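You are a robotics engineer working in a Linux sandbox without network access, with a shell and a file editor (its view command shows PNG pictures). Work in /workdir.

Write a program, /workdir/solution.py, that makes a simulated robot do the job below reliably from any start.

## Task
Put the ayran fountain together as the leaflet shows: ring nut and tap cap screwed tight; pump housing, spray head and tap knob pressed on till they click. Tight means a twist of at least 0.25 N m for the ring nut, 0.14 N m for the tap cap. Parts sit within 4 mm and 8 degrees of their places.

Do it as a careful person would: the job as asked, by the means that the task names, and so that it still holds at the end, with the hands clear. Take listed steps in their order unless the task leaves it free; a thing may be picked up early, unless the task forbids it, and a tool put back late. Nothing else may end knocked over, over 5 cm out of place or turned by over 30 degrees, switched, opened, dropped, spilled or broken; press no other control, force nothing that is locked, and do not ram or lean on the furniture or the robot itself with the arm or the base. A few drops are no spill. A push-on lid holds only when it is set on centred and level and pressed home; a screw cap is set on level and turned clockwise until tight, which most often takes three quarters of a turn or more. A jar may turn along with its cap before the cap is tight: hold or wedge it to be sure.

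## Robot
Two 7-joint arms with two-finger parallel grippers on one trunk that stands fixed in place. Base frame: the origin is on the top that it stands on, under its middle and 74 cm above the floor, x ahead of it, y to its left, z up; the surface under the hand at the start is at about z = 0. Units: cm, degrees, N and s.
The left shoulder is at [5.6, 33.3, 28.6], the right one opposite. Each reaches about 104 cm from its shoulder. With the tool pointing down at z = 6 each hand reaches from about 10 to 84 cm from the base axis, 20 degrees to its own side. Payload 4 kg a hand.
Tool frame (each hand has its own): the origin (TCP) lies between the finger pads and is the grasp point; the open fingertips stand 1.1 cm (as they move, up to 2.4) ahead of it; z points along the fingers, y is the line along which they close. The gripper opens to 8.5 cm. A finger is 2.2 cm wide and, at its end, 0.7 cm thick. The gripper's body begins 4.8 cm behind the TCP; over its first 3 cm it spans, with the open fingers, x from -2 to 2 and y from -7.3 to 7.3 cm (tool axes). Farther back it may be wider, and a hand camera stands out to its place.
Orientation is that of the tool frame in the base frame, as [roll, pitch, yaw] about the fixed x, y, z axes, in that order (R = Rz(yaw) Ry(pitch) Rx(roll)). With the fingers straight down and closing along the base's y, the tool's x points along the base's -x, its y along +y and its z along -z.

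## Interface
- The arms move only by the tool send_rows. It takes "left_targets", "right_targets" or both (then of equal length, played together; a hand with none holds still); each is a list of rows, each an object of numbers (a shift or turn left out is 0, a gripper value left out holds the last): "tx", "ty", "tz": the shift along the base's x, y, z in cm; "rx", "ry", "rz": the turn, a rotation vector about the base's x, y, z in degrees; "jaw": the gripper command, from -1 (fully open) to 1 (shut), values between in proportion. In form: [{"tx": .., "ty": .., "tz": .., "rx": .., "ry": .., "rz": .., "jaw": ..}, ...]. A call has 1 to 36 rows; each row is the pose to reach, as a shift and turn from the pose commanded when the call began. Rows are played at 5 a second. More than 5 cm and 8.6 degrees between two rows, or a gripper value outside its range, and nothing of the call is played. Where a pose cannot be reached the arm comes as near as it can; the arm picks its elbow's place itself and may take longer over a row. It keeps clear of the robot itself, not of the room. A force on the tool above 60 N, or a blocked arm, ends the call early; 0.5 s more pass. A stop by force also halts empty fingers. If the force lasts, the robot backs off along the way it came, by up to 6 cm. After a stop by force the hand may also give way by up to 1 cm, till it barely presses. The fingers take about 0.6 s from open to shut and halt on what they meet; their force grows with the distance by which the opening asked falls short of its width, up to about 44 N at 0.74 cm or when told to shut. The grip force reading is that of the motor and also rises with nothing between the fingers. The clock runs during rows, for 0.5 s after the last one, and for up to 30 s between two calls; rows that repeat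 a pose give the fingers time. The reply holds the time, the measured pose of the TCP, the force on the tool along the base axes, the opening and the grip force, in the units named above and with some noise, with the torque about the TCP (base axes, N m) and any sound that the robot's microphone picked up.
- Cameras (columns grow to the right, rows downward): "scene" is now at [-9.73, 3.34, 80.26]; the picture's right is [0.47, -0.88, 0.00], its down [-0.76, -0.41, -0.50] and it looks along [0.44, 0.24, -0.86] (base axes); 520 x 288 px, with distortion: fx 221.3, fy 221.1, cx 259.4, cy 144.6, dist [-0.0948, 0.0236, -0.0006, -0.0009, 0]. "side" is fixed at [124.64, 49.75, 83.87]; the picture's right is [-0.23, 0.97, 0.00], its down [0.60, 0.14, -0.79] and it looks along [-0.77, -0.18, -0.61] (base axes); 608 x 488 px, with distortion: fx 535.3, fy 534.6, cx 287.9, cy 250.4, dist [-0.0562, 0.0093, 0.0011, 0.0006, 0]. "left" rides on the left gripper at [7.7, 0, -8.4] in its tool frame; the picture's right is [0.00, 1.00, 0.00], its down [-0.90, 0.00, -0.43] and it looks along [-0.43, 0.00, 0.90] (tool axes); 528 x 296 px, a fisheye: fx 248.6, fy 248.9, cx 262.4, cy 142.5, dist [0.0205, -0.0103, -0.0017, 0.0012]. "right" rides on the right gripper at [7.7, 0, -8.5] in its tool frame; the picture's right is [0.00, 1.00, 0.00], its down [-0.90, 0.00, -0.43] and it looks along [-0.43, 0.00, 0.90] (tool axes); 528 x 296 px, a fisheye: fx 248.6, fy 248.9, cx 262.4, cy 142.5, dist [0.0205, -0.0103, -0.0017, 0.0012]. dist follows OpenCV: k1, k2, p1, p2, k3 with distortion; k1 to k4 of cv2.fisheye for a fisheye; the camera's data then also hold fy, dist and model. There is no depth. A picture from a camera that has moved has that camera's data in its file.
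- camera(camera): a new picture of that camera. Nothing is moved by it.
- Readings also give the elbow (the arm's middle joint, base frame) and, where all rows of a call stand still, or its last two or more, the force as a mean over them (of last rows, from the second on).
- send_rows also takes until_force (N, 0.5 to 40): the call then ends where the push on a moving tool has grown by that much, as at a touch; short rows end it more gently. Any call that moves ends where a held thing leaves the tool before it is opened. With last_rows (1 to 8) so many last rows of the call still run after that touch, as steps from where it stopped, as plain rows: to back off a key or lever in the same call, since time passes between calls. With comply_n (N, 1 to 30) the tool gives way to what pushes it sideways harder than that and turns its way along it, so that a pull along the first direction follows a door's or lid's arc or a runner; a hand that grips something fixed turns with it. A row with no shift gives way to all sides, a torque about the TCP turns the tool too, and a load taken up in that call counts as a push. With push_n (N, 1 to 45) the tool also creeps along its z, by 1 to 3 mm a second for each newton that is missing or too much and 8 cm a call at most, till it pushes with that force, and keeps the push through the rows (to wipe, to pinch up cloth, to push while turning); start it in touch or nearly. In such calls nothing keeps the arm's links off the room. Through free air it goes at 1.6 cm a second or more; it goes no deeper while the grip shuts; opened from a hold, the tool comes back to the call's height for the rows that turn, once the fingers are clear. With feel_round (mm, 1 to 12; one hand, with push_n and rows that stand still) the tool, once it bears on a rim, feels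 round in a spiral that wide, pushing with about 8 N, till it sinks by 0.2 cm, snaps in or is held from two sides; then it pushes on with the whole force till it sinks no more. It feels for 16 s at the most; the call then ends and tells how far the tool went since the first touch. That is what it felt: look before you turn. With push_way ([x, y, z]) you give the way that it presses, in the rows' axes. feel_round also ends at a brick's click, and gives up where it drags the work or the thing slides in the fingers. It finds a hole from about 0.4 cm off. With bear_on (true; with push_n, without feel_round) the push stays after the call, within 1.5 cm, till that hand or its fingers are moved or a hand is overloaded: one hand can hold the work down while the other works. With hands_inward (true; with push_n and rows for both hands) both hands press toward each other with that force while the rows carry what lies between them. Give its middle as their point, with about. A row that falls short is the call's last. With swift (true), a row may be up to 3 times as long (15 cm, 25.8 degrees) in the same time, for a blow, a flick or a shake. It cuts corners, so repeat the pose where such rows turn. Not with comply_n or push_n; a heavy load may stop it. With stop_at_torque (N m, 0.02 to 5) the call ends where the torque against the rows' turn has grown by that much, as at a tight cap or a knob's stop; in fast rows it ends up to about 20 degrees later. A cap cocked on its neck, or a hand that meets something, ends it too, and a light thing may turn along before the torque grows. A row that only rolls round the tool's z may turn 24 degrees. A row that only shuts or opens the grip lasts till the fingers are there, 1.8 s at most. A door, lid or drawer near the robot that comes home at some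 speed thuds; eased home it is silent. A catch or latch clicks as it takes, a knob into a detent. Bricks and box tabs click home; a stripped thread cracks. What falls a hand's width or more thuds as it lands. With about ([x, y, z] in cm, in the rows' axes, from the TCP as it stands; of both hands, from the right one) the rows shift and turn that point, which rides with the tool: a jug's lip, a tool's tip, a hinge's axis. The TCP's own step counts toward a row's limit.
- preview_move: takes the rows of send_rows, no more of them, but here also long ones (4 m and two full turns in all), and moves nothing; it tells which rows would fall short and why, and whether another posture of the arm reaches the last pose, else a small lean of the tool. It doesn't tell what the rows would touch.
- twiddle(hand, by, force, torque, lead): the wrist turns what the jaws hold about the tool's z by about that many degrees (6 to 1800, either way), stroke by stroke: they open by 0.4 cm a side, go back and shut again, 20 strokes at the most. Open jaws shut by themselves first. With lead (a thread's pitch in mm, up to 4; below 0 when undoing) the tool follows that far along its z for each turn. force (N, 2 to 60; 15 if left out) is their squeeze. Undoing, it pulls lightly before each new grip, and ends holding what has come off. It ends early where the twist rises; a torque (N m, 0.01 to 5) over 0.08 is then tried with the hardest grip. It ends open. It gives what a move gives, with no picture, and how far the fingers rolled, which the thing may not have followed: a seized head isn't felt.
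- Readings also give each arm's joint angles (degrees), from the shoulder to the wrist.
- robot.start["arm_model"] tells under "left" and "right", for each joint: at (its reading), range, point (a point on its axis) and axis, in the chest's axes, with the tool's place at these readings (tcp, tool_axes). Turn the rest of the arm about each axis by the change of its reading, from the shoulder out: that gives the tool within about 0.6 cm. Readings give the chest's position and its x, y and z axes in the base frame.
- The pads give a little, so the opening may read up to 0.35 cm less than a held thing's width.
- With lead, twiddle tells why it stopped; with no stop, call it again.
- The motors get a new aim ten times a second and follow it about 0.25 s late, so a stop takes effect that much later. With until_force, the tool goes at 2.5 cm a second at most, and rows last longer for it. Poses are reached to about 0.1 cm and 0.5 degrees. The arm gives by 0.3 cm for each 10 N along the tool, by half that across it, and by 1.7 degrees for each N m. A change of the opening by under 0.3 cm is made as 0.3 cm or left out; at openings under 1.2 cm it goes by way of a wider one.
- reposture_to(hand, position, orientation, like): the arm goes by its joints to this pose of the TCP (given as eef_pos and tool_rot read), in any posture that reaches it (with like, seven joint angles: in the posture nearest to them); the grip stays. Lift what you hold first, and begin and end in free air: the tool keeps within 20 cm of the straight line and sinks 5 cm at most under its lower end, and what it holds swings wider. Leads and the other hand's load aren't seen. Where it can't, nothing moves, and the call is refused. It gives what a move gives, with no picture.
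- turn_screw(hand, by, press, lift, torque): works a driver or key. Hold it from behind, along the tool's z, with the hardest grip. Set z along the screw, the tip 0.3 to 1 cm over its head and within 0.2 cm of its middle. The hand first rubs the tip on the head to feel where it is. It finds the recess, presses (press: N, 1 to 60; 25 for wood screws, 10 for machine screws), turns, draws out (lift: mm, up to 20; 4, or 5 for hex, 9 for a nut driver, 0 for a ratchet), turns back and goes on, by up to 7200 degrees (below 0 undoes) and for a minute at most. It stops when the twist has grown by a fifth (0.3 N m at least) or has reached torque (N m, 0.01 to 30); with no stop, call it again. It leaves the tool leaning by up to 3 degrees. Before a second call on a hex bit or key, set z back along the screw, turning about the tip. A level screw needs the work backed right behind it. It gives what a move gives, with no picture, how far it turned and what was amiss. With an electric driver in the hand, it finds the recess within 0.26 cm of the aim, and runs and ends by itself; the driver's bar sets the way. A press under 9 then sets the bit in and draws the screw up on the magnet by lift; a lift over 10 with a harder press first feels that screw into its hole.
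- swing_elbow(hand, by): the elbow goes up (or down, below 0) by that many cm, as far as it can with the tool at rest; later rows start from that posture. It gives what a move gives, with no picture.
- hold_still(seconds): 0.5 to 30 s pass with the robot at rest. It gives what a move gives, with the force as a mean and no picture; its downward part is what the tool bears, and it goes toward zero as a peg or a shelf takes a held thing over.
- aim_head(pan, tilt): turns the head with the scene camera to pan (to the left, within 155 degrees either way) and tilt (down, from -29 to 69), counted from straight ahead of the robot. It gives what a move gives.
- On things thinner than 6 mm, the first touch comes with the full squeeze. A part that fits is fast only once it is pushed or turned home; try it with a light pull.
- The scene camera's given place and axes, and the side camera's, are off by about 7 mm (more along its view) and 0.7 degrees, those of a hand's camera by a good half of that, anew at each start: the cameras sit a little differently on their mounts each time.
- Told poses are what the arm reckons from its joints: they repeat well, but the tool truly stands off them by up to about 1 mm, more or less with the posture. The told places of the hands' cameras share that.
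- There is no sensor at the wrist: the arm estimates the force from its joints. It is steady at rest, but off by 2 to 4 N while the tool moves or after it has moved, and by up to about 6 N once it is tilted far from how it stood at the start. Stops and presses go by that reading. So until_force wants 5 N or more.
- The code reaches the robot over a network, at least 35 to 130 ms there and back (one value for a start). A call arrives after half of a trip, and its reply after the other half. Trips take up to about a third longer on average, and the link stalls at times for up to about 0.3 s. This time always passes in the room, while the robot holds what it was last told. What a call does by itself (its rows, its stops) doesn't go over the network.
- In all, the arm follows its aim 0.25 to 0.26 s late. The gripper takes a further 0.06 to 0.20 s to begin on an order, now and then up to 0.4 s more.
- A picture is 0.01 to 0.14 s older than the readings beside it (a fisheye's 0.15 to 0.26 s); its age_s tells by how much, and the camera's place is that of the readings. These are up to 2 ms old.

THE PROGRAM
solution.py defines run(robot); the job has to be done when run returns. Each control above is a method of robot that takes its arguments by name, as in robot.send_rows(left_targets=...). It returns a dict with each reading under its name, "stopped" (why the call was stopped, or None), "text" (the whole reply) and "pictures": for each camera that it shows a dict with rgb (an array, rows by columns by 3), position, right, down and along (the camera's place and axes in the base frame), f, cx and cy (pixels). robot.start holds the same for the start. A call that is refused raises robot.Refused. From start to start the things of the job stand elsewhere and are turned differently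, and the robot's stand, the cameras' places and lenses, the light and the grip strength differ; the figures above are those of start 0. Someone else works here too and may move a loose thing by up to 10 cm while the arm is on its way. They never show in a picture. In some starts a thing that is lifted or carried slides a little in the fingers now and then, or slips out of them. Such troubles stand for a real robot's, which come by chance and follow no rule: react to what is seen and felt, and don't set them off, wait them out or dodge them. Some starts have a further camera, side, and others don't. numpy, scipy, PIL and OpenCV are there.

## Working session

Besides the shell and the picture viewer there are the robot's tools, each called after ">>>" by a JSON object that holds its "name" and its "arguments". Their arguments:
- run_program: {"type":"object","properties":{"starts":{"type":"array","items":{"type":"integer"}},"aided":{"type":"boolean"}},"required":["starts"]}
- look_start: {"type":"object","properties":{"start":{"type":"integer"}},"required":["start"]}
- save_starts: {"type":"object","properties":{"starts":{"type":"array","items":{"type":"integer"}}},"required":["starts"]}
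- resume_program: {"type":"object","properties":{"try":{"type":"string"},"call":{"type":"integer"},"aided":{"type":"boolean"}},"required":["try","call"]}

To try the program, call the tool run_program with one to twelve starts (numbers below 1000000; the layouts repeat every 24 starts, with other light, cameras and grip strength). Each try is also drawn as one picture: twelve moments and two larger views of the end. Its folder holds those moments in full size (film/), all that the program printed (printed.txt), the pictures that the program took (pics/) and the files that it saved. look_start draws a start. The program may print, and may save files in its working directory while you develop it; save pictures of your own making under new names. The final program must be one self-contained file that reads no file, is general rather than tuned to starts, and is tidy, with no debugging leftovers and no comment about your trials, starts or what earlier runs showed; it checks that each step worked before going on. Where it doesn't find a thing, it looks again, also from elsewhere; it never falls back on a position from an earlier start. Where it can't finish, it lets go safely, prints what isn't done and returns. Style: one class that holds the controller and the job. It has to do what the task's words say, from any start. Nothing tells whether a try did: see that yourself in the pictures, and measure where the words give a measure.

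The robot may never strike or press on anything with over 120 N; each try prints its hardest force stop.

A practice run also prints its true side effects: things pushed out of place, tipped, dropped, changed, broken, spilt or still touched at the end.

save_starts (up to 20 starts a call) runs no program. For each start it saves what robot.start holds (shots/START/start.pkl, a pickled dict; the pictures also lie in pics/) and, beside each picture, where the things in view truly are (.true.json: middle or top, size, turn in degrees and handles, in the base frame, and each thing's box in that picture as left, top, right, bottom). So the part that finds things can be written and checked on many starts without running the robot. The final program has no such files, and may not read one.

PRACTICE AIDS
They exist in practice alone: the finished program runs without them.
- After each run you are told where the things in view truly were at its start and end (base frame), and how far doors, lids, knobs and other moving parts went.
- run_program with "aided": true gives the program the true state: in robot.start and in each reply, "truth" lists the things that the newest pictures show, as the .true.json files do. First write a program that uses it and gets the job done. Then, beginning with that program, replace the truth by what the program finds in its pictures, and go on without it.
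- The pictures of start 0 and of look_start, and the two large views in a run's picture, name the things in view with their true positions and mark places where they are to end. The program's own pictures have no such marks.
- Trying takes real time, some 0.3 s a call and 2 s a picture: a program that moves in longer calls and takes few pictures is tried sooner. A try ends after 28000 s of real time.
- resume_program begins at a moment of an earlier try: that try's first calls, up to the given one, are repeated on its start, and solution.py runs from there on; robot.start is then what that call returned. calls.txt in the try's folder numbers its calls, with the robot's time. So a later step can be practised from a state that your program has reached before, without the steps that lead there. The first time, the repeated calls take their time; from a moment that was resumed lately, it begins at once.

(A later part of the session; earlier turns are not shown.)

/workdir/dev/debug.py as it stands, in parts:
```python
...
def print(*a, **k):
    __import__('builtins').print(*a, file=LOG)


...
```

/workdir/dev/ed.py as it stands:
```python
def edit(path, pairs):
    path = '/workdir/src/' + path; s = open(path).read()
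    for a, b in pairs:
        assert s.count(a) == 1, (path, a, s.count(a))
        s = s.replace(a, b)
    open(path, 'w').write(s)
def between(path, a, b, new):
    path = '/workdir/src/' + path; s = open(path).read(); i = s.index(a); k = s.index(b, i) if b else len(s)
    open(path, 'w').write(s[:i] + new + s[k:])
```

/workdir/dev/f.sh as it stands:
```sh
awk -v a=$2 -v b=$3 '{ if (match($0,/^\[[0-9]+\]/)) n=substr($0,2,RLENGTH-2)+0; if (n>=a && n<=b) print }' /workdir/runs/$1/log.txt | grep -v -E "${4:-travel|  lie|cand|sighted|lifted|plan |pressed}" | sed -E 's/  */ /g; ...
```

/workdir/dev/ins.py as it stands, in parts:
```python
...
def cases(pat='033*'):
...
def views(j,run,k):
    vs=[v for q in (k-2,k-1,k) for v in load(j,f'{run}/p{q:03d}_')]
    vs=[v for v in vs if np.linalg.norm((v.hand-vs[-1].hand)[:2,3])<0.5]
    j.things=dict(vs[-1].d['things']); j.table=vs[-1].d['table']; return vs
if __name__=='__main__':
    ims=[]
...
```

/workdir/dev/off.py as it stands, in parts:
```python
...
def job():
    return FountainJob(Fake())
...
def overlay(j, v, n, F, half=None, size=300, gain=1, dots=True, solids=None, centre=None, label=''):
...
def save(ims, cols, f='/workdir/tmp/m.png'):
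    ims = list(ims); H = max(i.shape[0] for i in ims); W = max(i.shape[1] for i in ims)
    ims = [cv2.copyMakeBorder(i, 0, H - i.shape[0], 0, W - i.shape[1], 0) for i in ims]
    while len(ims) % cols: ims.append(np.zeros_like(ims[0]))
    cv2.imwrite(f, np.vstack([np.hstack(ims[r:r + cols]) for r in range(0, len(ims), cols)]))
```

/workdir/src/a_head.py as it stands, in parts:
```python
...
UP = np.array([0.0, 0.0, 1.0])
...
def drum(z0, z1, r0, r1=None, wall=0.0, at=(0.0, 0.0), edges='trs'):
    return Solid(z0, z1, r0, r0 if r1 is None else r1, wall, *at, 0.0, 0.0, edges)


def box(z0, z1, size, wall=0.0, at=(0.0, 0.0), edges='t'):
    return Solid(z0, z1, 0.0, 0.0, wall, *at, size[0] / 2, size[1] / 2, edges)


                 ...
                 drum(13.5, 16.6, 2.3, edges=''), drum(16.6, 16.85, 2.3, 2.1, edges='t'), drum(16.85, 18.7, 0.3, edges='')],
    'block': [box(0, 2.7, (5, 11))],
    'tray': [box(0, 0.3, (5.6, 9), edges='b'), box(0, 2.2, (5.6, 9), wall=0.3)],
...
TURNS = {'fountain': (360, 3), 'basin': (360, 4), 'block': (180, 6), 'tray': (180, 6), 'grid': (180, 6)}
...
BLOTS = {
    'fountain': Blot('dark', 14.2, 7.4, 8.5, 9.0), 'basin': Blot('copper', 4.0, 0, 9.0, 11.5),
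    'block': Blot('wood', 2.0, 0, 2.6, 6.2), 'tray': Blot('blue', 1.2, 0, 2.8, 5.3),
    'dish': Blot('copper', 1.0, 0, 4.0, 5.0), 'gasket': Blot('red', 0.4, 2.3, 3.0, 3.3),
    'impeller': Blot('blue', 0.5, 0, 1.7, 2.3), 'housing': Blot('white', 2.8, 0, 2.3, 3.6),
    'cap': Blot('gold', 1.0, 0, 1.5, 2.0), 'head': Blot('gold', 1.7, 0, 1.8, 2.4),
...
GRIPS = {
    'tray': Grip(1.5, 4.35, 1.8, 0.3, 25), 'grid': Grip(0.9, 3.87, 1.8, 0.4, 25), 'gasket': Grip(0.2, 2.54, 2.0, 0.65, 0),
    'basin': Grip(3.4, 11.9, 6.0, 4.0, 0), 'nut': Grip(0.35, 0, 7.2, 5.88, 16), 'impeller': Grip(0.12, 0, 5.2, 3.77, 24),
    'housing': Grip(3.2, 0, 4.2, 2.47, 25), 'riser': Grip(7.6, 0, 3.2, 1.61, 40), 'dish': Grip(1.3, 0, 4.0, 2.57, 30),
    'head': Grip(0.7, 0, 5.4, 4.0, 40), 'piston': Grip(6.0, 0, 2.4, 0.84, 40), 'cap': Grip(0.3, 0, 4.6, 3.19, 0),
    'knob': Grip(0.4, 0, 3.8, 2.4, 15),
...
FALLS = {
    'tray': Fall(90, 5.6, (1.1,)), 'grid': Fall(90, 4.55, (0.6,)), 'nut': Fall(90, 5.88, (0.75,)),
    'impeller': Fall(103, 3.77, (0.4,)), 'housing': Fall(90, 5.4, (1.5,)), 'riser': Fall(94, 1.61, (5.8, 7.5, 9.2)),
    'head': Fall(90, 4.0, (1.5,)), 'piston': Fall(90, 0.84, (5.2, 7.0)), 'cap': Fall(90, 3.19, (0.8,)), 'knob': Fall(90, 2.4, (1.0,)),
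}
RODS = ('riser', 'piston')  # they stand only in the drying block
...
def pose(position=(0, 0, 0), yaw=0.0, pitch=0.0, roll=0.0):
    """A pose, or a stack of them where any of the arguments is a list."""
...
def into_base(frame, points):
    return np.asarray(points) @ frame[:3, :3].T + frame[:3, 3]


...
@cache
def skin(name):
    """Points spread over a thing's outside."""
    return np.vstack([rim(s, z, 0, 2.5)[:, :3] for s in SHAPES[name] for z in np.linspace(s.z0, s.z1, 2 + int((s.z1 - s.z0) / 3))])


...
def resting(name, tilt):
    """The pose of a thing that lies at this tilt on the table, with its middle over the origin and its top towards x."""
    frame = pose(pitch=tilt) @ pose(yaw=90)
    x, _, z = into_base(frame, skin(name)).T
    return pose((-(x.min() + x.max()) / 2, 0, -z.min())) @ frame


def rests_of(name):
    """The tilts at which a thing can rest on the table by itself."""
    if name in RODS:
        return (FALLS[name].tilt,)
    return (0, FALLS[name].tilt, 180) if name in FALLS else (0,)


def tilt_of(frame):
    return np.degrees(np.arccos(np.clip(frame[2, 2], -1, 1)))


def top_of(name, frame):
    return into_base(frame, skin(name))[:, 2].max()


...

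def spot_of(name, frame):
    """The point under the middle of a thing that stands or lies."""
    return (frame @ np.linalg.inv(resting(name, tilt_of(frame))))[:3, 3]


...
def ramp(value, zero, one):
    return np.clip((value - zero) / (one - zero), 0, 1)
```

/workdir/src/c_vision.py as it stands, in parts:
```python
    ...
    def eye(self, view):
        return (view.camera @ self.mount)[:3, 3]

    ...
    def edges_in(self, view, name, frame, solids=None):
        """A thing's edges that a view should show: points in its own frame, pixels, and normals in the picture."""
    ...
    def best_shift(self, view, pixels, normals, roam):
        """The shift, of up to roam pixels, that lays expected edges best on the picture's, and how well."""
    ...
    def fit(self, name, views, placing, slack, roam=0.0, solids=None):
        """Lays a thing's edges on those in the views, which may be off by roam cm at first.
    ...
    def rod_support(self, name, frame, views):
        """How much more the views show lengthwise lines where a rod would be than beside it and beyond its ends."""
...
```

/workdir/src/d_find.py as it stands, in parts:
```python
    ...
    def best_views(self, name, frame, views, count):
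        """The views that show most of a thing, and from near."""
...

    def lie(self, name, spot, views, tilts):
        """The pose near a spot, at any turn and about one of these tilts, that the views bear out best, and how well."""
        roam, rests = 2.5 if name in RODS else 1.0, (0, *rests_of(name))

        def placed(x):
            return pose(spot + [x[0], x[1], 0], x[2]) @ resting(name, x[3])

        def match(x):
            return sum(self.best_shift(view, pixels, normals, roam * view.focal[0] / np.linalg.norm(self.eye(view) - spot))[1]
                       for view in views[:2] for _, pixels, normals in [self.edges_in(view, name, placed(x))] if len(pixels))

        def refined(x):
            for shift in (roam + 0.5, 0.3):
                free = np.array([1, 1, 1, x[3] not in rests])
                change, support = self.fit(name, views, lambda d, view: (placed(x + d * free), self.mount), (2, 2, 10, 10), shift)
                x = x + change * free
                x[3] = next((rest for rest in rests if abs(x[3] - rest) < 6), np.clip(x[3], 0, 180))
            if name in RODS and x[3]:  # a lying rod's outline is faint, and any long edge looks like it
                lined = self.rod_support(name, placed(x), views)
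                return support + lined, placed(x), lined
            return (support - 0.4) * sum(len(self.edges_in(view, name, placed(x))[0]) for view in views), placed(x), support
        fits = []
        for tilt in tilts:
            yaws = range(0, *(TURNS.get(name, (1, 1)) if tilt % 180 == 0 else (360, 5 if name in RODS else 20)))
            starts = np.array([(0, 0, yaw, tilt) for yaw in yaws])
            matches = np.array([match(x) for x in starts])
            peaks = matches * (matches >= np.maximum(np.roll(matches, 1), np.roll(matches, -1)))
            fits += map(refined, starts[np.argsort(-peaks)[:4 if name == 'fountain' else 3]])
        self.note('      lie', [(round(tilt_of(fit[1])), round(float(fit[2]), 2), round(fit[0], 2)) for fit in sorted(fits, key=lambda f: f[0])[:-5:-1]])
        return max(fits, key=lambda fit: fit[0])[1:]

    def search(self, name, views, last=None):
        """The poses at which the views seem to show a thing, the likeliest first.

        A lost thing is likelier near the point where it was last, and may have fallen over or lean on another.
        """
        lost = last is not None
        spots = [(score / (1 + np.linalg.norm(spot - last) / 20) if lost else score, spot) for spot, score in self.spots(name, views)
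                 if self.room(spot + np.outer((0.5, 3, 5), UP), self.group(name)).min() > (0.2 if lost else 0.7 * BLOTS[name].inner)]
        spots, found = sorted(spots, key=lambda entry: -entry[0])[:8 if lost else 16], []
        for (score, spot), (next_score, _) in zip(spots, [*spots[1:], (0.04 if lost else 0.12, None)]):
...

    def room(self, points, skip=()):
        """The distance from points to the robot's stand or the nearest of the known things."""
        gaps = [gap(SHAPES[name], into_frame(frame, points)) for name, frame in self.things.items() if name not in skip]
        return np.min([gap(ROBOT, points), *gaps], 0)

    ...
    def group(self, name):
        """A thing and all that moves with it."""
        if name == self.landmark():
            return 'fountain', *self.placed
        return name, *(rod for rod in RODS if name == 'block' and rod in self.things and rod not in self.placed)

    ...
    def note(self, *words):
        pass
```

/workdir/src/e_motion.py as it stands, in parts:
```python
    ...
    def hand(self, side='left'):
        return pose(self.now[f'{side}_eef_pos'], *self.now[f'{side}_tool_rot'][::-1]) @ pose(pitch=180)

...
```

>>> {"name": "run_program", "arguments": {"starts": [263,281,283,284], "aided": true}}

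```text
start 263: the program ran to its end; ended at 1061 s after 428 calls; force stops 0; side effects: fountain basin is still touched; picture: runs/036_start263/film.png
truly, at the start (base frame, cm): ayran fountain middle [35.7, 27.5, 9.4], turned 91.0 degrees; drip tray middle [48.8, 46.0, 1.1], turned 92.0 degrees; drip grid middle [50.4, 57.3, 1.0], turned 100.0 degrees; basin gasket middle [40.8, 43.3, 0.4], turned 97.0 degrees; copper basin middle [36.1, -2.2, 3.0], turned 80.0 degrees; impeller middle [41.2, 64.7, 0.9], turned 79.0 degrees; riser tube middle [31.4, 41.8, 5.8], turned 93.0 degrees; froth dish middle [27.8, 60.6, 1.7], turned 76.0 degrees; tap piston middle [31.1, 47.4, 4.6], turned 93.0 degrees; ring nut middle [40.7, 53.9, 0.8], turned 81.0 degrees; pump housing middle [39.4, 76.0, 2.6], turned 109.0 degrees; spray head middle [27.9, 77.4, 1.4], turned 71.0 degrees; tap cap middle [47.6, 69.3, 0.8], turned 56.0 degrees; tap knob middle [50.0, 75.9, 1.2], turned 112.0 degrees; drying block middle [31.3, 44.6, 1.4], turned 93.0 degrees; leaflet middle [5.1, 66.4, 13.3], turned 74.0 degrees
truly, at the end (base frame, cm): ayran fountain middle [35.8, 28.3, 10.0], turned 90.0 degrees; drip tray middle [46.0, 28.9, 3.0], turned 90.0 degrees; drip grid middle [45.8, 28.6, 4.3], turned 90.0 degrees; basin gasket middle [31.3, 27.9, 14.5], turned 64.0 degrees; copper basin middle [34.0, 27.5, 17.9], turned 90.0 degrees; impeller middle [31.3, 27.5, 18.4], turned 16.0 degrees; riser tube middle [25.5, 42.9, 2.2], turned 103.0 degrees; froth dish middle [27.8, 60.6, 1.7], turned 76.0 degrees; tap piston middle [32.3, 46.9, 4.6], turned 90.0 degrees; ring nut middle [31.3, 27.8, 16.1], turned 12.0 degrees; pump housing middle [31.3, 27.5,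 19.5], turned 37.0 degrees; spray head middle [27.9, 77.4, 1.4], turned 71.0 degrees; tap cap middle [47.6, 69.3, 0.8], turned 56.0 degrees; tap knob middle [50.0, 75.9, 1.2], turned 112.0 degrees; drying block middle [32.3, 44.2, 1.4], turned 91.0 degrees; leaflet middle [5.1, 66.4, 13.3], turned 74.0 degrees

start 281: the program ran to its end; ended at 1295 s after 517 calls; force stops 0; side effects: none; picture: runs/036_start281/film.png
truly, at the start (base frame, cm): ayran fountain middle [38.6, 24.7, 9.4], turned 89.0 degrees; drip tray middle [50.2, 47.0, 1.1], turned 91.0 degrees; drip grid middle [50.8, 60.1, 1.0], turned 91.0 degrees; basin gasket middle [37.7, 44.5, 0.4], turned 78.0 degrees; copper basin middle [32.0, -1.8, 3.0], turned 81.0 degrees; impeller middle [38.5, 62.4, 0.9], turned 83.0 degrees; riser tube middle [26.3, 44.8, 5.8], turned 116.0 degrees; froth dish middle [28.5, 61.8, 1.7], turned 85.0 degrees; tap piston middle [23.9, 49.8, 4.6], turned 116.0 degrees; ring nut middle [39.5, 55.5, 0.8], turned 84.0 degrees; pump housing middle [38.9, 71.2, 2.6], turned 75.0 degrees; spray head middle [30.0, 77.4, 1.4], turned 111.0 degrees; tap cap middle [52.4, 68.3, 0.8], turned 110.0 degrees; tap knob middle [49.8, 73.9, 1.2], turned 105.0 degrees; drying block middle [25.1, 47.3, 1.4], turned 116.0 degrees
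truly, at the end (base frame, cm): ayran fountain middle [38.6, 24.7, 9.4], turned 89.0 degrees; drip tray middle [48.9, 24.4, 2.3], turned 89.0 degrees; drip grid middle [48.7, 24.3, 3.6], turned 89.0 degrees; basin gasket middle [34.2, 24.8, 13.9], turned -55.0 degrees; copper basin middle [36.8, 24.7, 17.3], turned 89.0 degrees; impeller middle [34.2, 24.7, 17.8], turned 27.0 degrees; riser tube middle [25.4, 54.0, 1.2], turned -131.0 degrees; froth dish middle [21.6, 65.3, 1.7], turned -160.0 degrees; tap piston middle [23.8, 49.8, 4.6], turned 115.0 degrees; ring nut middle [34.1, 24.8, 15.5], turned -4.0 degrees; pump housing middle [34.1, 24.8, 18.9], turned 4.0 degrees; spray head middle [30.0, 77.4, 1.4], turned 111.0 degrees; tap cap middle [52.4, 68.3, 0.8], turned 110.0 degrees; tap knob middle [49.8, 73.9, 1.2], turned 105.0 degrees; drying block middle [25.0, 47.3, 1.4], turned 116.0 degrees; leaflet middle [2.9, 62.4, 13.3], turned 71.0 degrees

start 283: the program ran to its end; ended at 378 s after 206 calls; force stops 0; side effects: none; picture: runs/036_start283/film.png
truly, at the start (base frame, cm): ayran fountain middle [32.9, 26.3, 9.4], turned 77.0 degrees; drip tray middle [49.7, 46.1, 1.1], turned 82.0 degrees; drip grid middle [49.3, 56.8, 1.0], turned 92.0 degrees; basin gasket middle [40.1, 44.9, 0.4], turned 108.0 degrees; copper basin middle [38.5, -2.6, 3.0], turned 90.0 degrees; impeller middle [38.7, 62.0, 0.9], turned 93.0 degrees; riser tube middle [27.9, 43.6, 5.8], turned 76.0 degrees; froth dish middle [26.4, 64.1, 1.7], turned 89.0 degrees; tap piston middle [29.3, 49.0, 4.6], turned 76.0 degrees; ring nut middle [38.2, 54.0, 0.8], turned 77.0 degrees; pump housing middle [35.9, 71.2, 2.6], turned 101.0 degrees; spray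 head middle [23.5, 73.9, 1.4], turned 102.0 degrees; tap cap middle [47.0, 67.6, 0.8], turned 79.0 degrees; tap knob middle [50.8, 74.6, 1.2], turned 113.0 degrees; leaflet middle [7.1, 68.0, 13.3], turned 85.0 degrees; drying block middle [28.6, 46.3, 1.4], turned 76.0 degrees
truly, at the end (base frame, cm): ayran fountain middle [32.9, 26.3, 9.4], turned 77.0 degrees; drip tray middle [43.0, 24.1, 2.3], turned 77.0 degrees; drip grid middle [43.1, 24.0, 3.6], turned 78.0 degrees; basin gasket middle [31.1, 41.5, 2.0], turned -85.0 degrees; copper basin middle [38.5, -2.6, 3.0], turned 90.0 degrees; impeller middle [38.7, 62.0, 0.9], turned 93.0 degrees; riser tube middle [27.9, 43.6, 5.8], turned 76.0 degrees; froth dish middle [26.4, 64.1, 1.7], turned 89.0 degrees; tap piston middle [29.3, 49.0, 4.6], turned 76.0 degrees; ring nut middle [38.2, 54.0, 0.8], turned 77.0 degrees; pump housing middle [35.9, 71.2, 2.6], turned 101.0 degrees; spray head middle [23.5, 73.9, 1.4], turned 102.0 degrees; tap cap middle [47.0, 67.6, 0.8], turned 79.0 degrees; tap knob middle [50.8, 74.6, 1.2], turned 113.0 degrees; drying block middle [28.6, 46.3, 1.4], turned 76.0 degrees; leaflet middle [7.1, 68.0, 13.3], turned 85.0 degrees

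start 284: the program ran to its end; ended at 1582 s after 738 calls; force stops 0; side effects: none; picture: runs/036_start284/film.png
truly, at the start (base frame, cm): ayran fountain middle [32.6, 25.5, 9.4], turned 79.0 degrees; drip tray middle [47.7, 45.1, 1.1], turned 76.0 degrees; drip grid middle [49.6, 56.6, 1.0], turned 73.0 degrees; basin gasket middle [34.4, 42.5, 0.4], turned 97.0 degrees; copper basin middle [32.4, -5.4, 3.0], turned 68.0 degrees; impeller middle [37.9, 64.2, 0.9], turned 101.0 degrees; riser tube middle [23.8, 43.1, 5.8], turned 109.0 degrees; froth dish middle [28.2, 59.0, 1.7], turned 97.0 degrees; tap piston middle [22.0, 48.4, 4.6], turned 109.0 degrees; ring nut middle [38.1, 55.8, 0.8], turned 85.0 degrees; pump housing middle [31.7, 71.8, 2.6], turned 97.0 degrees; spray head middle [23.5, 72.1, 1.4], turned 97.0 degrees; tap cap middle [48.0, 67.8, 0.8], turned 110.0 degrees; tap knob middle [45.2, 74.6, 1.2], turned 114.0 degrees; drying block middle [22.9, 45.8, 1.4], turned 109.0 degrees
truly, at the end (base frame, cm): ayran fountain middle [32.6, 25.5, 9.4], turned 79.0 degrees; drip tray middle [42.6, 23.4, 2.3], turned 79.0 degrees; drip grid middle [42.7, 23.3, 3.6], turned 79.0 degrees; basin gasket middle [28.2, 26.4, 13.9], turned -32.0 degrees; copper basin middle [30.8, 25.9, 17.3], turned 79.0 degrees; impeller middle [28.2, 26.4, 17.8], turned 31.0 degrees; riser tube middle [22.8, 45.3, 8.0], turned 118.0 degrees; froth dish middle [28.2, 59.0, 1.7], turned 97.0 degrees; tap piston middle [22.0, 48.4, 4.6], turned 109.0 degrees; ring nut middle [28.1, 26.3, 15.5], turned 40.0 degrees; pump housing middle [28.1, 26.3, 18.9], turned 29.0 degrees; spray head middle [23.5, 72.1, 1.4], turned 97.0 degrees;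 tap cap middle [48.0, 67.8, 0.8], turned 110.0 degrees; tap knob middle [45.2, 74.6, 1.2], turned 114.0 degrees; leaflet middle [1.0, 64.9, 13.3], turned 72.0 degrees; drying block middle [22.9, 45.8, 1.4], turned 109.0 degrees
```

```bash
cd /workdir; g(){ grep -n -E "$2" runs/$1/log.txt | head -1 | sed 's/^[0-9]*:\[\([0-9]*\)\].*/\1/'; }; echo 283; dev/f.sh 036_start283 120 300 'travel|  lie|lifted|plan |pressed' | head -30; for s in 263 281 284; do echo "#### $s"; sed -n '/DROP/,$p' runs/036_start$s/log.txt | grep -E 'DROP|RECOV|FAILED|SAY|righting|inspected|stopped:|Error| feel |MOVED|gripped|hover| set ' | sed -E 's/  */ /g; s/the commanded pose.*//; s/stance \[[^]]*\]//; s/ F \[.*//; s/array//; s/stopped in row [0-9]+ //; s/\[ /[/g; s/ to axis.*//' | cut -c1-140 | head -34; done
```

```text
283
[122] sighted gasket p40 sup 0.84 shift [0.03 -0.01] err [-0.06 0.02 0. ]
[123] gripped gasket p41 w 0.65  belief [-0.03 2.63 -2.71] true [-0.14 2.59 -2.71] tilt 0
[127] send_rows stopped: (left hand): the held thing left the tool;  | heard thud
[127] SAY gasket: it slipped out of the fingers
[129] ==== gasket t=225.5
[131] sighted fountain p43 sup 0.86 shift [-0.02 -0.02] err [0. 0.1 0. ] yaw 0.5
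[138] cand gasket [30.4 41.6] 0.43 0.78
[144] inspected gasket p47 support 0.37 tilt 0 at [30.87 41.76 -0. ] true [31.1, 41.5, 2.0] 36
[174] cand gasket [30.4 41.6] 0.29 0.73
[180] inspected gasket p57 support 0.41 tilt 0 at [31.04 41.33 -0. ] true [31.1, 41.5, 2.0] 36
[198] cand gasket [30.4 41.6] 0.26 0.74
[204] inspected gasket p66 support 0.39 tilt 0 at [30.85 41.75 0. ] true [31.1, 41.5, 2.0] 36
[204] SAY gasket: the gasket is nowhere to be seen
FAILED fit gasket (([31.1, 41.5, -0.7]), -175.0, 36)
END 377.9 206
#### 263
DROP riser 7 (([25.6, 43. , -1. ]), 17.0, 109)
[283] inspected riser p80 support 0.26 tilt 0 at [31.41 44.23 0.5 ] true [25.6, 43.0, 2.4] 109
[290] inspected riser p83 support 0.78 tilt 105 at [25.57 42.88 0. ] true [25.6, 43.0, 2.4] 109
[290] righting riser 105 94 cost 24.5 [19.6] [23. 43. 3. -172. -4. 0.] [41. 56. 3. -270. -16. 0.]
[292] SAY riser: the fingers met something on their way to it
[309] inspected riser p87 support 0.25 tilt 0 at [31.37 44.22 0.5 ] true [25.6, 43.0, 2.4] 109
[316] inspected riser p90 support 0.66 tilt 94 at [27.93 44.33 0. ] true [25.6, 43.0, 2.4] 109
[316] righting riser 94 0 cost 457.3 [436.2] [28. 49. 3. -88. -38. -0.] [31. 44. 11. -270. 56. -0.]
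[319] MOVED tap piston [31.1, 47.4, 4.6] [31.9, 45.3, 4.6] 0
[319] MOVED drying block [31.3, 44.6, 1.4] [32.1, 42.6, 1.4] 0
[319] SAY riser: the fingers met something on their way to it
[334] inspected riser p94 support 0.14 tilt 0 at [30.03 40.78 0.5 ] true [25.5, 41.9, 2.3] 107
[341] inspected riser p97 support 0.63 tilt 94 at [25.4 41.9 0. ] true [25.5, 41.9, 2.3] 107
[341] righting riser 94 94 cost 146.3 [141.8] [25. 42. 3. 170. 9. 0.] [40. 54. 3. -210. 9. 0.]
[342] SAY riser: the left hand did not get where it was sent
FAILED riser (([25.5, 41.9, -1. ]), 5.0, 107)
[361] inspected riser p102 support 0.13 tilt 0 at [29.82 41.04 0.5 ] true [25.5, 41.9, 2.3] 107
[368] inspected riser p105 support 0.71 tilt 94 at [25.56 41.95 0. ] true [25.5, 41.9, 2.3] 107
[368] righting riser 94 94 cost 138.2 [133.3] [25. 42. 3. 168. 9. 0.] [40. 54. 3. -210. 9. 0.]
[369] SAY riser: the left hand did not get where it was sent
[389] inspected riser p111 support 0.18 tilt 0 at [32.65 38.24 0.5 ] true [25.5, 41.9, 2.3] 107
[396] inspected riser p114 support 0.70 tilt 88 at [25.59 41.9 -0. ] true [25.5, 41.9, 2.3] 107
[396] righting riser 88 94 cost 131.0 [126.] [25. 42. 3. 166. 10. 0.] [40. 55. 3. -240. 16. 0.]
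[397] SAY riser: the left hand did not get where it was sent
[417] inspected riser p120 support 0.20 tilt 0 at [31.39 38.07 0.5 ] true [25.5, 41.9, 2.3] 107
[424] inspected riser p123 support 0.72 tilt 106 at [25.41 41.72 0. ] true [25.5, 41.9, 2.3] 107
[424] righting riser 106 94 cost 86.9 [82.1] [23. 42. 3. -185. -4. 0.] [41. 56. 3. -270. -16. 0.]
[426] SAY riser: the fingers met something on their way to it
FAILED fit riser (([25.5, 41.9, -1. ]), 5.0, 107)
[428] MOVED ayran fountain [35.7, 27.5, 9.4] [35.8, 28.3, 10.0] 5
[428] MOVED drip tray [45.9, 27.6, 2.3] [46.0, 28.9, 3.0] 5
[428] MOVED drip grid [45.7, 27.5, 3.6] [45.8, 28.6, 4.3] 5
[428] MOVED basin gasket [31.3, 27.5, 13.9] [31.3, 27.9, 14.5] 5
[428] MOVED copper basin [33.9, 27.4, 17.3] [34.0, 27.5, 17.9] 5
#### 281
DROP riser 10 (([27.3, 56.8, -0.8]), -222.0, 94)
[308] inspected riser p88 support 0.12 tilt 0 at [26.71 44.64 0.5 ] true [27.3, 56.8, 1.2] 94
[321] inspected riser p91 support 0.61 tilt 94 at [27.3 56.79 0. ] true [27.3, 56.8, 1.2] 94
[321] righting riser 94 94 cost 8.5 [3.6] [25. 58. 3. -207. 13. 0.] [41. 53. 3. -60. 13. -0.]
[323] MOVED froth dish [28.7, 62.0, 1.7] [28.2, 61.7, 2.5] 14
[325] MOVED froth dish [28.2, 61.7, 2.5] [27.0, 62.3, 1.8] 1
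[325] SAY riser: the fingers did not close on it
[326] MOVED froth dish [27.0, 62.3, 1.8] [27.1, 62.8, 1.7] 0
[339] inspected riser p96 support 0.12 tilt 0 at [26.73 44.1 0.5 ] true [27.1, 56.3, 1.2] 94
[350] inspected riser p99 support 0.64 tilt 94 at [27.18 56.2 0. ] true [27.1, 56.3, 1.2] 94
[350] righting riser 94 94 cost 8.2 [3.7] [25. 58. 3. -211. 13. 0.] [41. 53. 3. -60. 13. -0.]
[352] MOVED froth dish [27.1, 62.8, 1.7] [27.1, 62.3, 2.3] 10
[354] MOVED froth dish [26.9, 62.2, 2.5] [27.1, 62.1, 1.7] 0
[354] SAY riser: the fingers did not close on it
[369] inspected riser p104 support 0.12 tilt 0 at [27.07 44.1 0.5 ] true [26.7, 55.7, 1.2] 94
[380] inspected riser p107 support 0.64 tilt 94 at [26.72 55.59 0. ] true [26.7, 55.7, 1.2] 94
[380] righting riser 94 94 cost 15.6 [10.9] [24. 57. 3. -216. 20. 0.] [41. 53. 3. -60. 20. 0.]
[383] MOVED froth dish [27.1, 62.0, 1.9] [27.1, 61.5, 1.7] 0
[384] MOVED froth dish [27.1, 61.5, 1.7] [27.0, 61.1, 1.8] 1
[384] SAY riser: the fingers did not close on it
FAILED riser (([26.5, 55.3, -0.9]), -226.0, 94)
[402] inspected riser p113 support 0.10 tilt 0 at [26.67 44.19 0.5 ] true [26.1, 54.9, 1.2] 94
[413] inspected riser p116 support 0.63 tilt 94 at [26.14 54.77 0. ] true [26.1, 54.9, 1.2] 94
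[413] righting riser 94 94 cost 17.2 [12.3] [23. 58. 3. -220. 13. 0.] [42. 52. 3. -60. 13. -0.]
[415] SAY riser: the fingers met something on their way to it
[431] inspected riser p122 support 0.15 tilt 0 at [26.59 44.68 0.5 ] true [26.0, 54.7, 1.2] 94
[442] inspected riser p125 support 0.59 tilt 94 at [25.97 54.64 0. ] true [26.0, 54.7, 1.2] 94
[442] righting riser 94 94 cost 13.9 [9.] [23. 57. 3. -219. 13. 0.] [42. 52. 3. -60. 13. -0.]
[444] SAY riser: the fingers met something on their way to it
[460] inspected riser p131 support 0.14 tilt 0 at [26.6 44.63 0.5 ] true [25.6, 54.2, 1.2] 94
[468] inspected riser p134 support 0.05 tilt 103 at [17.4 77.6 0. ] true [25.6, 54.2, 1.2] 94
[500] inspected riser p145 support 0.13 tilt 0 at [26.53 44.71 0.5 ] true [25.6, 54.2, 1.2] 94
[511] inspected riser p148 support 0.57 tilt 94 at [25.56 54.13 0. ] true [25.6, 54.2, 1.2] 94
[511] righting riser 94 94 cost 8.7 [4.] [22. 57. 3. -221. 9. 0.] [42. 52. 3. -60. 9. -0.]
#### 284
DROP riser 7 (([22.8, 45.3, 2.7]), 28.0, 0)
[283] inspected riser p81 support 0.39 tilt 0 at [22.8 45.26 0.5 ] true [22.8, 45.3, 8.0] 0
[316] inspected riser p92 support 0.35 tilt 0 at [22.81 45.23 0.5 ] true [22.8, 45.3, 8.0] 0
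[340] inspected riser p102 support 0.36 tilt 0 at [22.85 45.22 0.5 ] true [22.8, 45.3, 8.0] 0
[344] inspected riser p103 support 0.00 tilt 94 at [14.47 77.28 0. ] true [22.8, 45.3, 8.0] 0
[344] SAY riser: the riser is nowhere to be seen
[362] inspected riser p108 support 0.36 tilt 0 at [22.83 45.17 0.5 ] true [22.8, 45.3, 8.0] 0
[395] inspected riser p119 support 0.34 tilt 0 at [22.81 45.23 0.5 ] true [22.8, 45.3, 8.0] 0
[419] inspected riser p129 support 0.34 tilt 0 at [22.84 45.21 0.5 ] true [22.8, 45.3, 8.0] 0
[419] SAY riser: the riser is nowhere to be seen
[436] inspected riser p134 support 0.37 tilt 0 at [22.83 45.22 0.5 ] true [22.8, 45.3, 8.0] 0
[469] inspected riser p145 support 0.38 tilt 0 at [22.82 45.24 0.5 ] true [22.8, 45.3, 8.0] 0
[473] inspected riser p146 support 0.00 tilt 94 at [14.51 77.26 0. ] true [22.8, 45.3, 8.0] 0
[495] inspected riser p156 support 0.37 tilt 0 at [22.83 45.25 0.5 ] true [22.8, 45.3, 8.0] 0
[499] inspected riser p157 support 0.00 tilt 94 at [14.52 77.26 0. ] true [22.8, 45.3, 8.0] 0
[499] SAY riser: the riser is nowhere to be seen
FAILED riser (([22.8, 45.3, 2.7]), 28.0, 0)
[519] inspected riser p163 support 0.39 tilt 0 at [22.8 45.27 0.5 ] true [22.8, 45.3, 8.0] 0
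[552] inspected riser p174 support 0.35 tilt 0 at [22.81 45.25 0.5 ] true [22.8, 45.3, 8.0] 0
[576] inspected riser p184 support 0.36 tilt 0 at [22.83 45.24 0.5 ] true [22.8, 45.3, 8.0] 0
[580] inspected riser p185 support 0.00 tilt 94 at [14.43 77.13 0. ] true [22.8, 45.3, 8.0] 0
[580] SAY riser: the riser is nowhere to be seen
[600] inspected riser p191 support 0.34 tilt 0 at [22.8 45.22 0.5 ] true [22.8, 45.3, 8.0] 0
[633] inspected riser p202 support 0.34 tilt 0 at [22.82 45.1 0.5 ] true [22.8, 45.3, 8.0] 0
[657] inspected riser p212 support 0.37 tilt 0 at [22.85 45.23 0.5 ] true [22.8, 45.3, 8.0] 0
[657] SAY riser: the riser is nowhere to be seen
[675] inspected riser p218 support 0.37 tilt 0 at [22.8 45.24 0.5 ] true [22.8, 45.3, 8.0] 0
[708] inspected riser p229 support 0.39 tilt 0 at [22.81 45.23 0.5 ] true [22.8, 45.3, 8.0] 0
[732] inspected riser p239 support 0.36 tilt 0 at [22.85 45.21 0.5 ] true [22.8, 45.3, 8.0] 0
[736] inspected riser p240 support 0.00 tilt 94 at [14.46 77.28 0. ] true [22.8, 45.3, 8.0] 0
[736] SAY riser: the riser is nowhere to be seen
FAILED fit riser (([22.8, 45.3, 2.7]), 28.0, 0)
```

```bash
cd /workdir/dev && cp -r ../src ../tmp/src_v6 && python - <<'EOF'
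from ed import *
between('d_find.py', "    def lie(self", "    def room(self", '''    def lie(self, name, spot, views, tilts):
        """The pose near a spot, at any turn and about one of these tilts, that the views bear out best, and how well.

        A thing for which several tilts are given may also lean on another, or be on top of it.
        """
        roam, rests, loose = 2.5 if name in RODS else 1.0, (0, *rests_of(name)), len(tilts) > 1
        column = np.linspace(spot, spot + 4 * UP, 41)
        floors = [spot, *column[self.room(column, self.group(name)) < 0.01][-1:]] if loose else [spot]

        def match(frame):
            return sum(self.best_shift(view, pixels, normals, roam * view.focal[0] / np.linalg.norm(self.eye(view) - spot))[1]
                       for view in views[:2] for _, pixels, normals in [self.edges_in(view, name, frame)] if len(pixels))
        starts, fits = [], []
        for floor, tilt in product(floors, tilts):
            yaws = np.arange(0, *(TURNS.get(name, (1, 1)) if tilt % 180 == 0 else (360, 6 if name in RODS else 20)))
            frames = pose(floor, yaws) @ resting(name, tilt)
            matches = np.array([match(frame) for frame in frames])
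            peaks = np.flatnonzero(matches >= np.maximum(np.roll(matches, 1), np.roll(matches, -1)))
            peaks = peaks[np.argsort(-matches[peaks])[:4 if name == 'fountain' else 2]]
            starts += zip(matches[peaks], frames[peaks])
            fits += [self.refine(name, frame, views, roam, False) for frame in frames[peaks] if tilt in rests]
        if loose:
            leaning = [self.refine(name, frame, views, roam, True) for _, frame in sorted(starts, key=lambda start: -start[0])[:8]]
            fits += [fit for fit in leaning if not any(alike(name, fit[1], other[1]) for other in fits)]
        self.note('      lie', [(round(tilt_of(fit[1])), round(middle_of(name, fit[1])[2], 1), round(float(fit[2]), 2), round(fit[0])) for fit in sorted(fits, key=lambda f: f[0])[:-5:-1]])
        return max(fits, key=lambda fit: fit[0])[1:]

    def refine(self, name, frame, views, roam, leaning):
        """Fits a pose to the views, on its level or leaning any way. Returns the evidence for it, the pose and its support."""
        def moved(x):
            middle = middle_of(name, frame)
            return pose(middle + [x[0], x[1], x[3] if leaning else 0], x[2], *x[4:]) @ pose(-middle) @ frame
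        for shift in (roam + 0.5, 0.5, 0.3)[:2 + leaning]:
            x, support = self.fit(name, views, lambda x, view: (moved(x), self.mount), (2, 2, 10, 1, 10, 10)[:3 + 3 * leaning], shift)
            frame = moved(x)
        points = into_base(frame, skin(name))
        overlap = -min(self.room(points, self.group(name)).min(), points[:, 2].min(), -0.6) - 0.6
        count = sum(len(self.edges_in(view, name, frame)[0]) for view in views)
        share = support - 0.03 * leaning - 0.1 * overlap * (name not in RODS or tilt_of(frame) > 10)
        if name not in RODS:
            return (share - 0.4) * count, frame, support
        if tilt_of(frame) > 10:  # a lying rod's outline is faint, and any long edge looks like it
            support = self.rod_support(name, frame, views)
        return (share - 0.15) * count * ramp(support, 0.1, 0.45), frame, support

    def search(self, name, views, last=None):
        """The poses at which the views seem to show a thing, the likeliest first.

        A lost thing is likelier near the point where it was last, and may have fallen over or onto another.
        """
        lost = last is not None
        skip = [*self.group(name), *(other for other in BLOTS if lost and BLOTS[other].colour != BLOTS[name].colour)]
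        spots = [(score / (1 + np.linalg.norm(spot - last) / 20) if lost else score, spot) for spot, score in self.spots(name, views)
                 if self.room(spot + np.outer((0.5, 1.5, 5), UP), skip).min() > (0.2 if lost else 0.7 * BLOTS[name].inner)]
        spots, found = sorted(spots, key=lambda entry: -entry[0])[:10 if lost else 16], []
        for (score, spot), (next_score, _) in zip(spots, [*spots[1:], (0.04 if lost else 0.12, None)]):
            shown = self.best_views(name, pose(spot), views, 3)
            fits = [self.lie(name, spot, shown, (tilt,)) for tilt in (rests_of(name) if lost else (0,)) if shown]
            frame, support = max(fits, key=lambda fit: fit[1], default=(None, 0.0))
            self.note('   cand', name, spot[:2].round(1), round(score, 2), round(support, 2))
            if support > (0.2 if lost else 0.35):
                found = sorted([*found, (score * support, frame)], key=lambda entry: entry[0])
            while found and found[-1][0] > next_score:
                yield found.pop()[1]

''')
edit('a_head.py', [
('''def spot_of(name, frame):
    """The point under the middle of a thing that stands or lies."""
    return (frame @ np.linalg.inv(resting(name, tilt_of(frame))))[:3, 3]
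''', '''def middle_of(name, frame):
    return into_base(frame, top_of(name, np.eye(4)) / 2 * UP)


def alike(name, frame, other):
    """Whether two poses of a thing are much the same, apart from a turn about its own z."""
    return np.linalg.norm(middle_of(name, frame) - middle_of(name, other)) < 0.45 and frame[:3, 2] @ other[:3, 2] > np.cos(np.radians(6))
'''),
('''    frame = pose(pitch=tilt) @ pose(yaw=90)
    x, _, z = into_base(frame, skin(name)).T
    return pose((-(x.min() + x.max()) / 2, 0, -z.min())) @ frame
''', '''    frame = pose(pitch=tilt) @ pose(yaw=90)
    return pose((-middle_of(name, frame)[0], 0, -into_base(frame, skin(name))[:, 2].min())) @ frame
'''),
("    'block': [box(0, 2.7, (5, 11))],", "    'block': [*[drum(2.6, 2.7, 0.95, at=(0, y), edges='t') for y in (-2.8, 2.8)], box(0, 2.7, (5, 11))],"),
('''def tilt_of(frame):''', '''def tilts_of(name):
    """The tilts from which to look for a thing that may have fallen."""
    if name in RODS:
        return 0, FALLS[name].tilt, 70, 82, 106, 118
    return (*rests_of(name), 20, 40, 60, *((120, 140, 160) if name in FALLS else ())) if name in GRIPS and name != 'basin' else (0,)


def tilt_of(frame):'''),
])
EOF
cat > ins2.py <<'EOF'
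from ins import *
from multiprocessing import Pool
def one(c):
    run,n,k,at,tr,tt,s0=c
    j=job(); vs=views(j,run,k); L=[]; j.note=lambda *w: L.append(w[1]); t0=time.time()
    hole=abs(at[2]-.5)<.05
    F,s=j.lie(n,at*[1,1,hole],vs,tilts_of(n)); e=middle_of(n,F)-tr
    real=np.linalg.norm((at-tr)[:2])<3; te=abs(tilt_of(F)-tt); te=min(te,abs(180-tt-tilt_of(F))) if n=='gasket' else te
    good=(real and s>=.42 and te<7 and np.linalg.norm(e)<.5) or (not real and (s<.42 or np.linalg.norm(e)<.5))
    return (not good,real,n,f"{'ok ' if good else 'BAD'} {run[:3]}/{run[-3:]} p{k} {n} {'true '+str(tt) if real else 'false'} got {tilt_of(F):.0f} s {s:.2f} e {np.linalg.norm(e):.1f} n{len(vs)} {time.time()-t0:.0f}s "+('' if good else ' '.join(f'{a}/{b}:{c:.2f}/{d}' for a,b,c,d in L[-1])))
if __name__=='__main__':
    C=[c for p in sys.argv[1].split() for c in cases(p) if c[3][0]>15 and (c[6]>.3 or np.linalg.norm((c[3]-c[4])[:2])<3) and (len(sys.argv)<3 or c[1] in sys.argv[2])]
    seen={}; D=[]
    for c in C:
        key=(c[0],c[1],c[5]//8,np.linalg.norm((c[3]-c[4])[:2])<3); seen[key]=seen.get(key,0)+1
        if seen[key]<=(2 if c[5]%90>5 else 1): D.append(c)
    with Pool(2) as p: R=p.map(one,D,1)
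    print(len(R),'cases; ok:',' | '.join(' '.join(r[3].split()[3:10]).replace('true ','').replace('got ','>') for r in sorted(R) if not r[0]))
    for r in sorted(R): r[0] and print(r[3])
    print('time',np.mean([float(re.search(r' (\d+)s',r[3]).group(1)) for r in R]))
EOF
timeout 3000 python ins2.py '03[3456]*'
```

```text
66 cases; ok: piston false >85 s 0.33 e | riser false >0 s 0.22 e | riser false >6 s 0.41 e | riser false >0 s 0.27 e | riser false >0 s 0.21 e | cap 0 >0 s 0.98 | cap 0 >0 s 0.97 | cap 180 >180 s 0.83 | cap 90 >90 s 0.78 | cap 0 >0 s 0.97 | cap 0 >0 s 0.96 | cap 0 >0 s 0.97 | dish 0 >0 s 0.86 | gasket 180 >0 s 0.92 | gasket 0 >0 s 0.82 | gasket 0 >0 s 0.90 | gasket 36 >36 s 0.86 | grid 0 >0 s 0.70 | grid 0 >0 s 0.76 | head 90 >90 s 0.80 | head 0 >0 s 0.92 | head 180 >180 s 0.83 | head 0 >0 s 0.90 | head 0 >0 s 0.87 | head 56 >55 s 0.82 | head 0 >0 s 0.92 | head 56 >53 s 0.92 | head 57 >58 s 0.87 | head 56 >56 s 0.88 | head 0 >0 s 0.89 | housing 0 >0 s 0.88 | housing 25 >25 s 0.92 | housing 0 >0 s 0.89 | housing 30 >29 s 0.92 | housing 0 >0 s 0.89 | housing 0 >0 s 0.90 | housing 0 >0 s 0.91 | impeller 150 >151 s 0.91 | impeller 0 >0 s 0.85 | impeller 103 >103 s 0.74 | impeller 0 >0 s 0.87 | knob 0 >0 s 0.99 | knob 90 >90 s 0.69 | piston 75 >74 s 0.54 | piston 90 >90 s 0.79 | riser 94 >94 s 0.77 | riser 80 >80 s 0.43 | riser 0 >0 s 0.66 | riser 107 >105 s 0.69 | riser 94 >94 s 0.61 | riser 0 >0 s 0.69 | tray 0 >0 s 0.85 | tray 0 >0 s 0.83
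BAD 034/257 p27 fountain false got 0 s 0.88 e 4.6 n3 10s 0/9.4:0.88/700 0/9.4:0.73/445 0/9.4:0.71/445 0/9.4:0.72/428
BAD 035/282 p128 head false got 37 s 0.54 e 21.9 n3 10s 37/0.4:0.54/7 37/0.4:0.54/5 24/-0.1:0.58/4 24/-0.1:0.56/0
BAD 033/260 p325 piston false got 90 s 0.43 e 36.4 n3 9s 90/0.7:0.43/43 0/4.1:0.35/29 111/1.1:0.33/22 94/-0.4:0.25/17
BAD 034/257 p216 riser false got 0 s 0.47 e 45.0 n3 17s 0/8.2:0.47/63 0/5.2:0.53/52 127/3.0:-0.22/0 119/5.7:-0.09/0
BAD 034/262 p163 riser false got 0 s 0.59 e 6.7 n3 15s 0/5.2:0.59/6 0/6.4:0.37/6 94/6.4:0.40/2 76/5.1:0.52/2
BAD 034/270 p74 basin true 0 got 0 s 0.88 e 2.7 n2 5s 0/3.0:0.88/275 0/3.0:0.76/178
BAD 035/262 p50 basin true 0 got 0 s 0.86 e 2.8 n3 6s 0/3.0:0.86/415 0/3.0:0.69/236
BAD 033/255 p518 knob true 90 got 73 s 0.80 e 0.3 n2 7s 73/1.4:0.80/58 73/1.4:0.84/56 90/1.2:0.82/52 51/1.4:0.78/41
BAD 033/260 p173 knob true 180 got 0 s 1.00 e 0.6 n3 8s 0/1.8:1.00/99 180/1.2:0.87/98 0/1.8:1.00/98 0/1.8:1.00/97
BAD 034/262 p101 riser true 94 got 94 s 0.71 e 0.6 n3 12s 94/1.2:0.71/86 95/0.4:0.59/80 86/1.1:0.67/67 94/1.2:0.64/61
BAD 034/262 p231 riser true 86 got 0 s 0.24 e 4.1 n3 11s 0/5.3:0.24/8 92/2.2:-0.08/0 98/2.2:-0.46/0 109/3.8:-0.08/0
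BAD 036/263 p83 riser true 109 got 108 s 0.49 e 2.9 n3 12s 108/3.9:0.49/60 109/2.6:0.69/55 83/0.7:0.66/44 83/0.7:0.66/44
BAD 036/263 p90 riser true 109 got 91 s 0.29 e 4.2 n3 10s 91/2.8:0.29/24 82/0.1:0.68/24 106/1.7:0.29/19 0/5.2:0.26/11
time 10.484848484848484
```

```bash
cd /workdir/dev && python - <<'EOF'
from ed import *
edit('d_find.py', [
("""        points = into_base(frame, skin(name))
        overlap = -min(self.room(points, self.group(name)).min(), points[:, 2].min(), -0.6) - 0.6
        count = sum(len(self.edges_in(view, name, frame)[0]) for view in views)
        share = support - 0.03 * leaning - 0.1 * overlap * (name not in RODS or tilt_of(frame) > 10)
        if name not in RODS:
            return (share - 0.4) * count, frame, support
        if tilt_of(frame) > 10:  # a lying rod's outline is faint, and any long edge looks like it
            support = self.rod_support(name, frame, views)
        return (share - 0.15) * count * ramp(support, 0.1, 0.45), frame, support
""", """        lying_rod, points = name in RODS and tilt_of(frame) > 10, into_base(frame, skin(name, 0.7))
        beside, below = self.room(points, self.group(name)).min(), points[:, 2].min()
        doubt = 0.1 * max(-beside - 0.6, 0) * lying_rod + (0.03 + 0.4 * max(min(beside, below) - 0.3, -below - 0.2, 0)) * leaning
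        evidence = (support - doubt - (0.15 if name in RODS else 0.4)) * sum(len(self.edges_in(view, name, frame)[0]) for view in views)
        if lying_rod:  # its outline is faint, and any long edge looks like it
            support = self.rod_support(name, frame, views) + 0.15
            evidence *= ramp(support, 0.25, 0.6)
        return evidence, frame, support
"""),
])
edit('a_head.py', [
("def skin(name):", "def skin(name, step=3.0):"),
("2 + int((s.z1 - s.z0) / 3))", "2 + int((s.z1 - s.z0) / step))"),
])
EOF
cat > t6.py <<'EOF'
from ins import *
ims=[]
for run,k,at in (('036_start263',83,(25.57,42.88,0)),('036_start263',90,(27.93,44.33,0)),('034_start262',101,(38.76,54.9,0))):
    j=job(); vs=views(j,run,k); j.note=print; F,s=j.lie('riser',np.array(at),vs,tilts_of('riser')); print(middle_of('riser',F),vs[-1].d['truth']['riser tube']['centre'],[v.hand[:3,3].round() for v in vs])
    ims+=[overlay(j,v,'riser',F,size=400) for v in vs]
save(ims,3)
EOF
python t6.py
```

```text
      lie [(108, np.float64(3.9), 0.64, 60), (109, np.float64(2.6), 0.84, 55), (94, np.float64(1.2), 0.83, 42), (0, np.float64(5.2), 0.27, 28)]
[27.73441767 44.14898657  3.93910121] [25.6, 43.0, 2.4] [array([26., 43., 23.]), array([26., 43., 23.]), array([26., 43., 23.])]
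      lie [(91, np.float64(2.8), 0.44, 24), (0, np.float64(5.2), 0.26, 23), (106, np.float64(1.7), 0.44, 11), (109, np.float64(2.0), 0.4, 2)]
[29.50146761 44.40894932  2.80347265] [25.6, 43.0, 2.4] [array([26., 43., 23.]), array([26., 43., 23.]), array([26., 43., 23.])]
      lie [(94, np.float64(1.2), 0.86, 86), (94, np.float64(1.2), 0.79, 61), (86, np.float64(1.1), 0.82, 50), (0, np.float64(5.2), 0.18, 17)]
[38.75857618 54.90592668  1.20963767] [39.4, 55.0, 1.2] [array([39., 55., 11.]), array([39., 55., 11.]), array([39., 55., 11.])]
```

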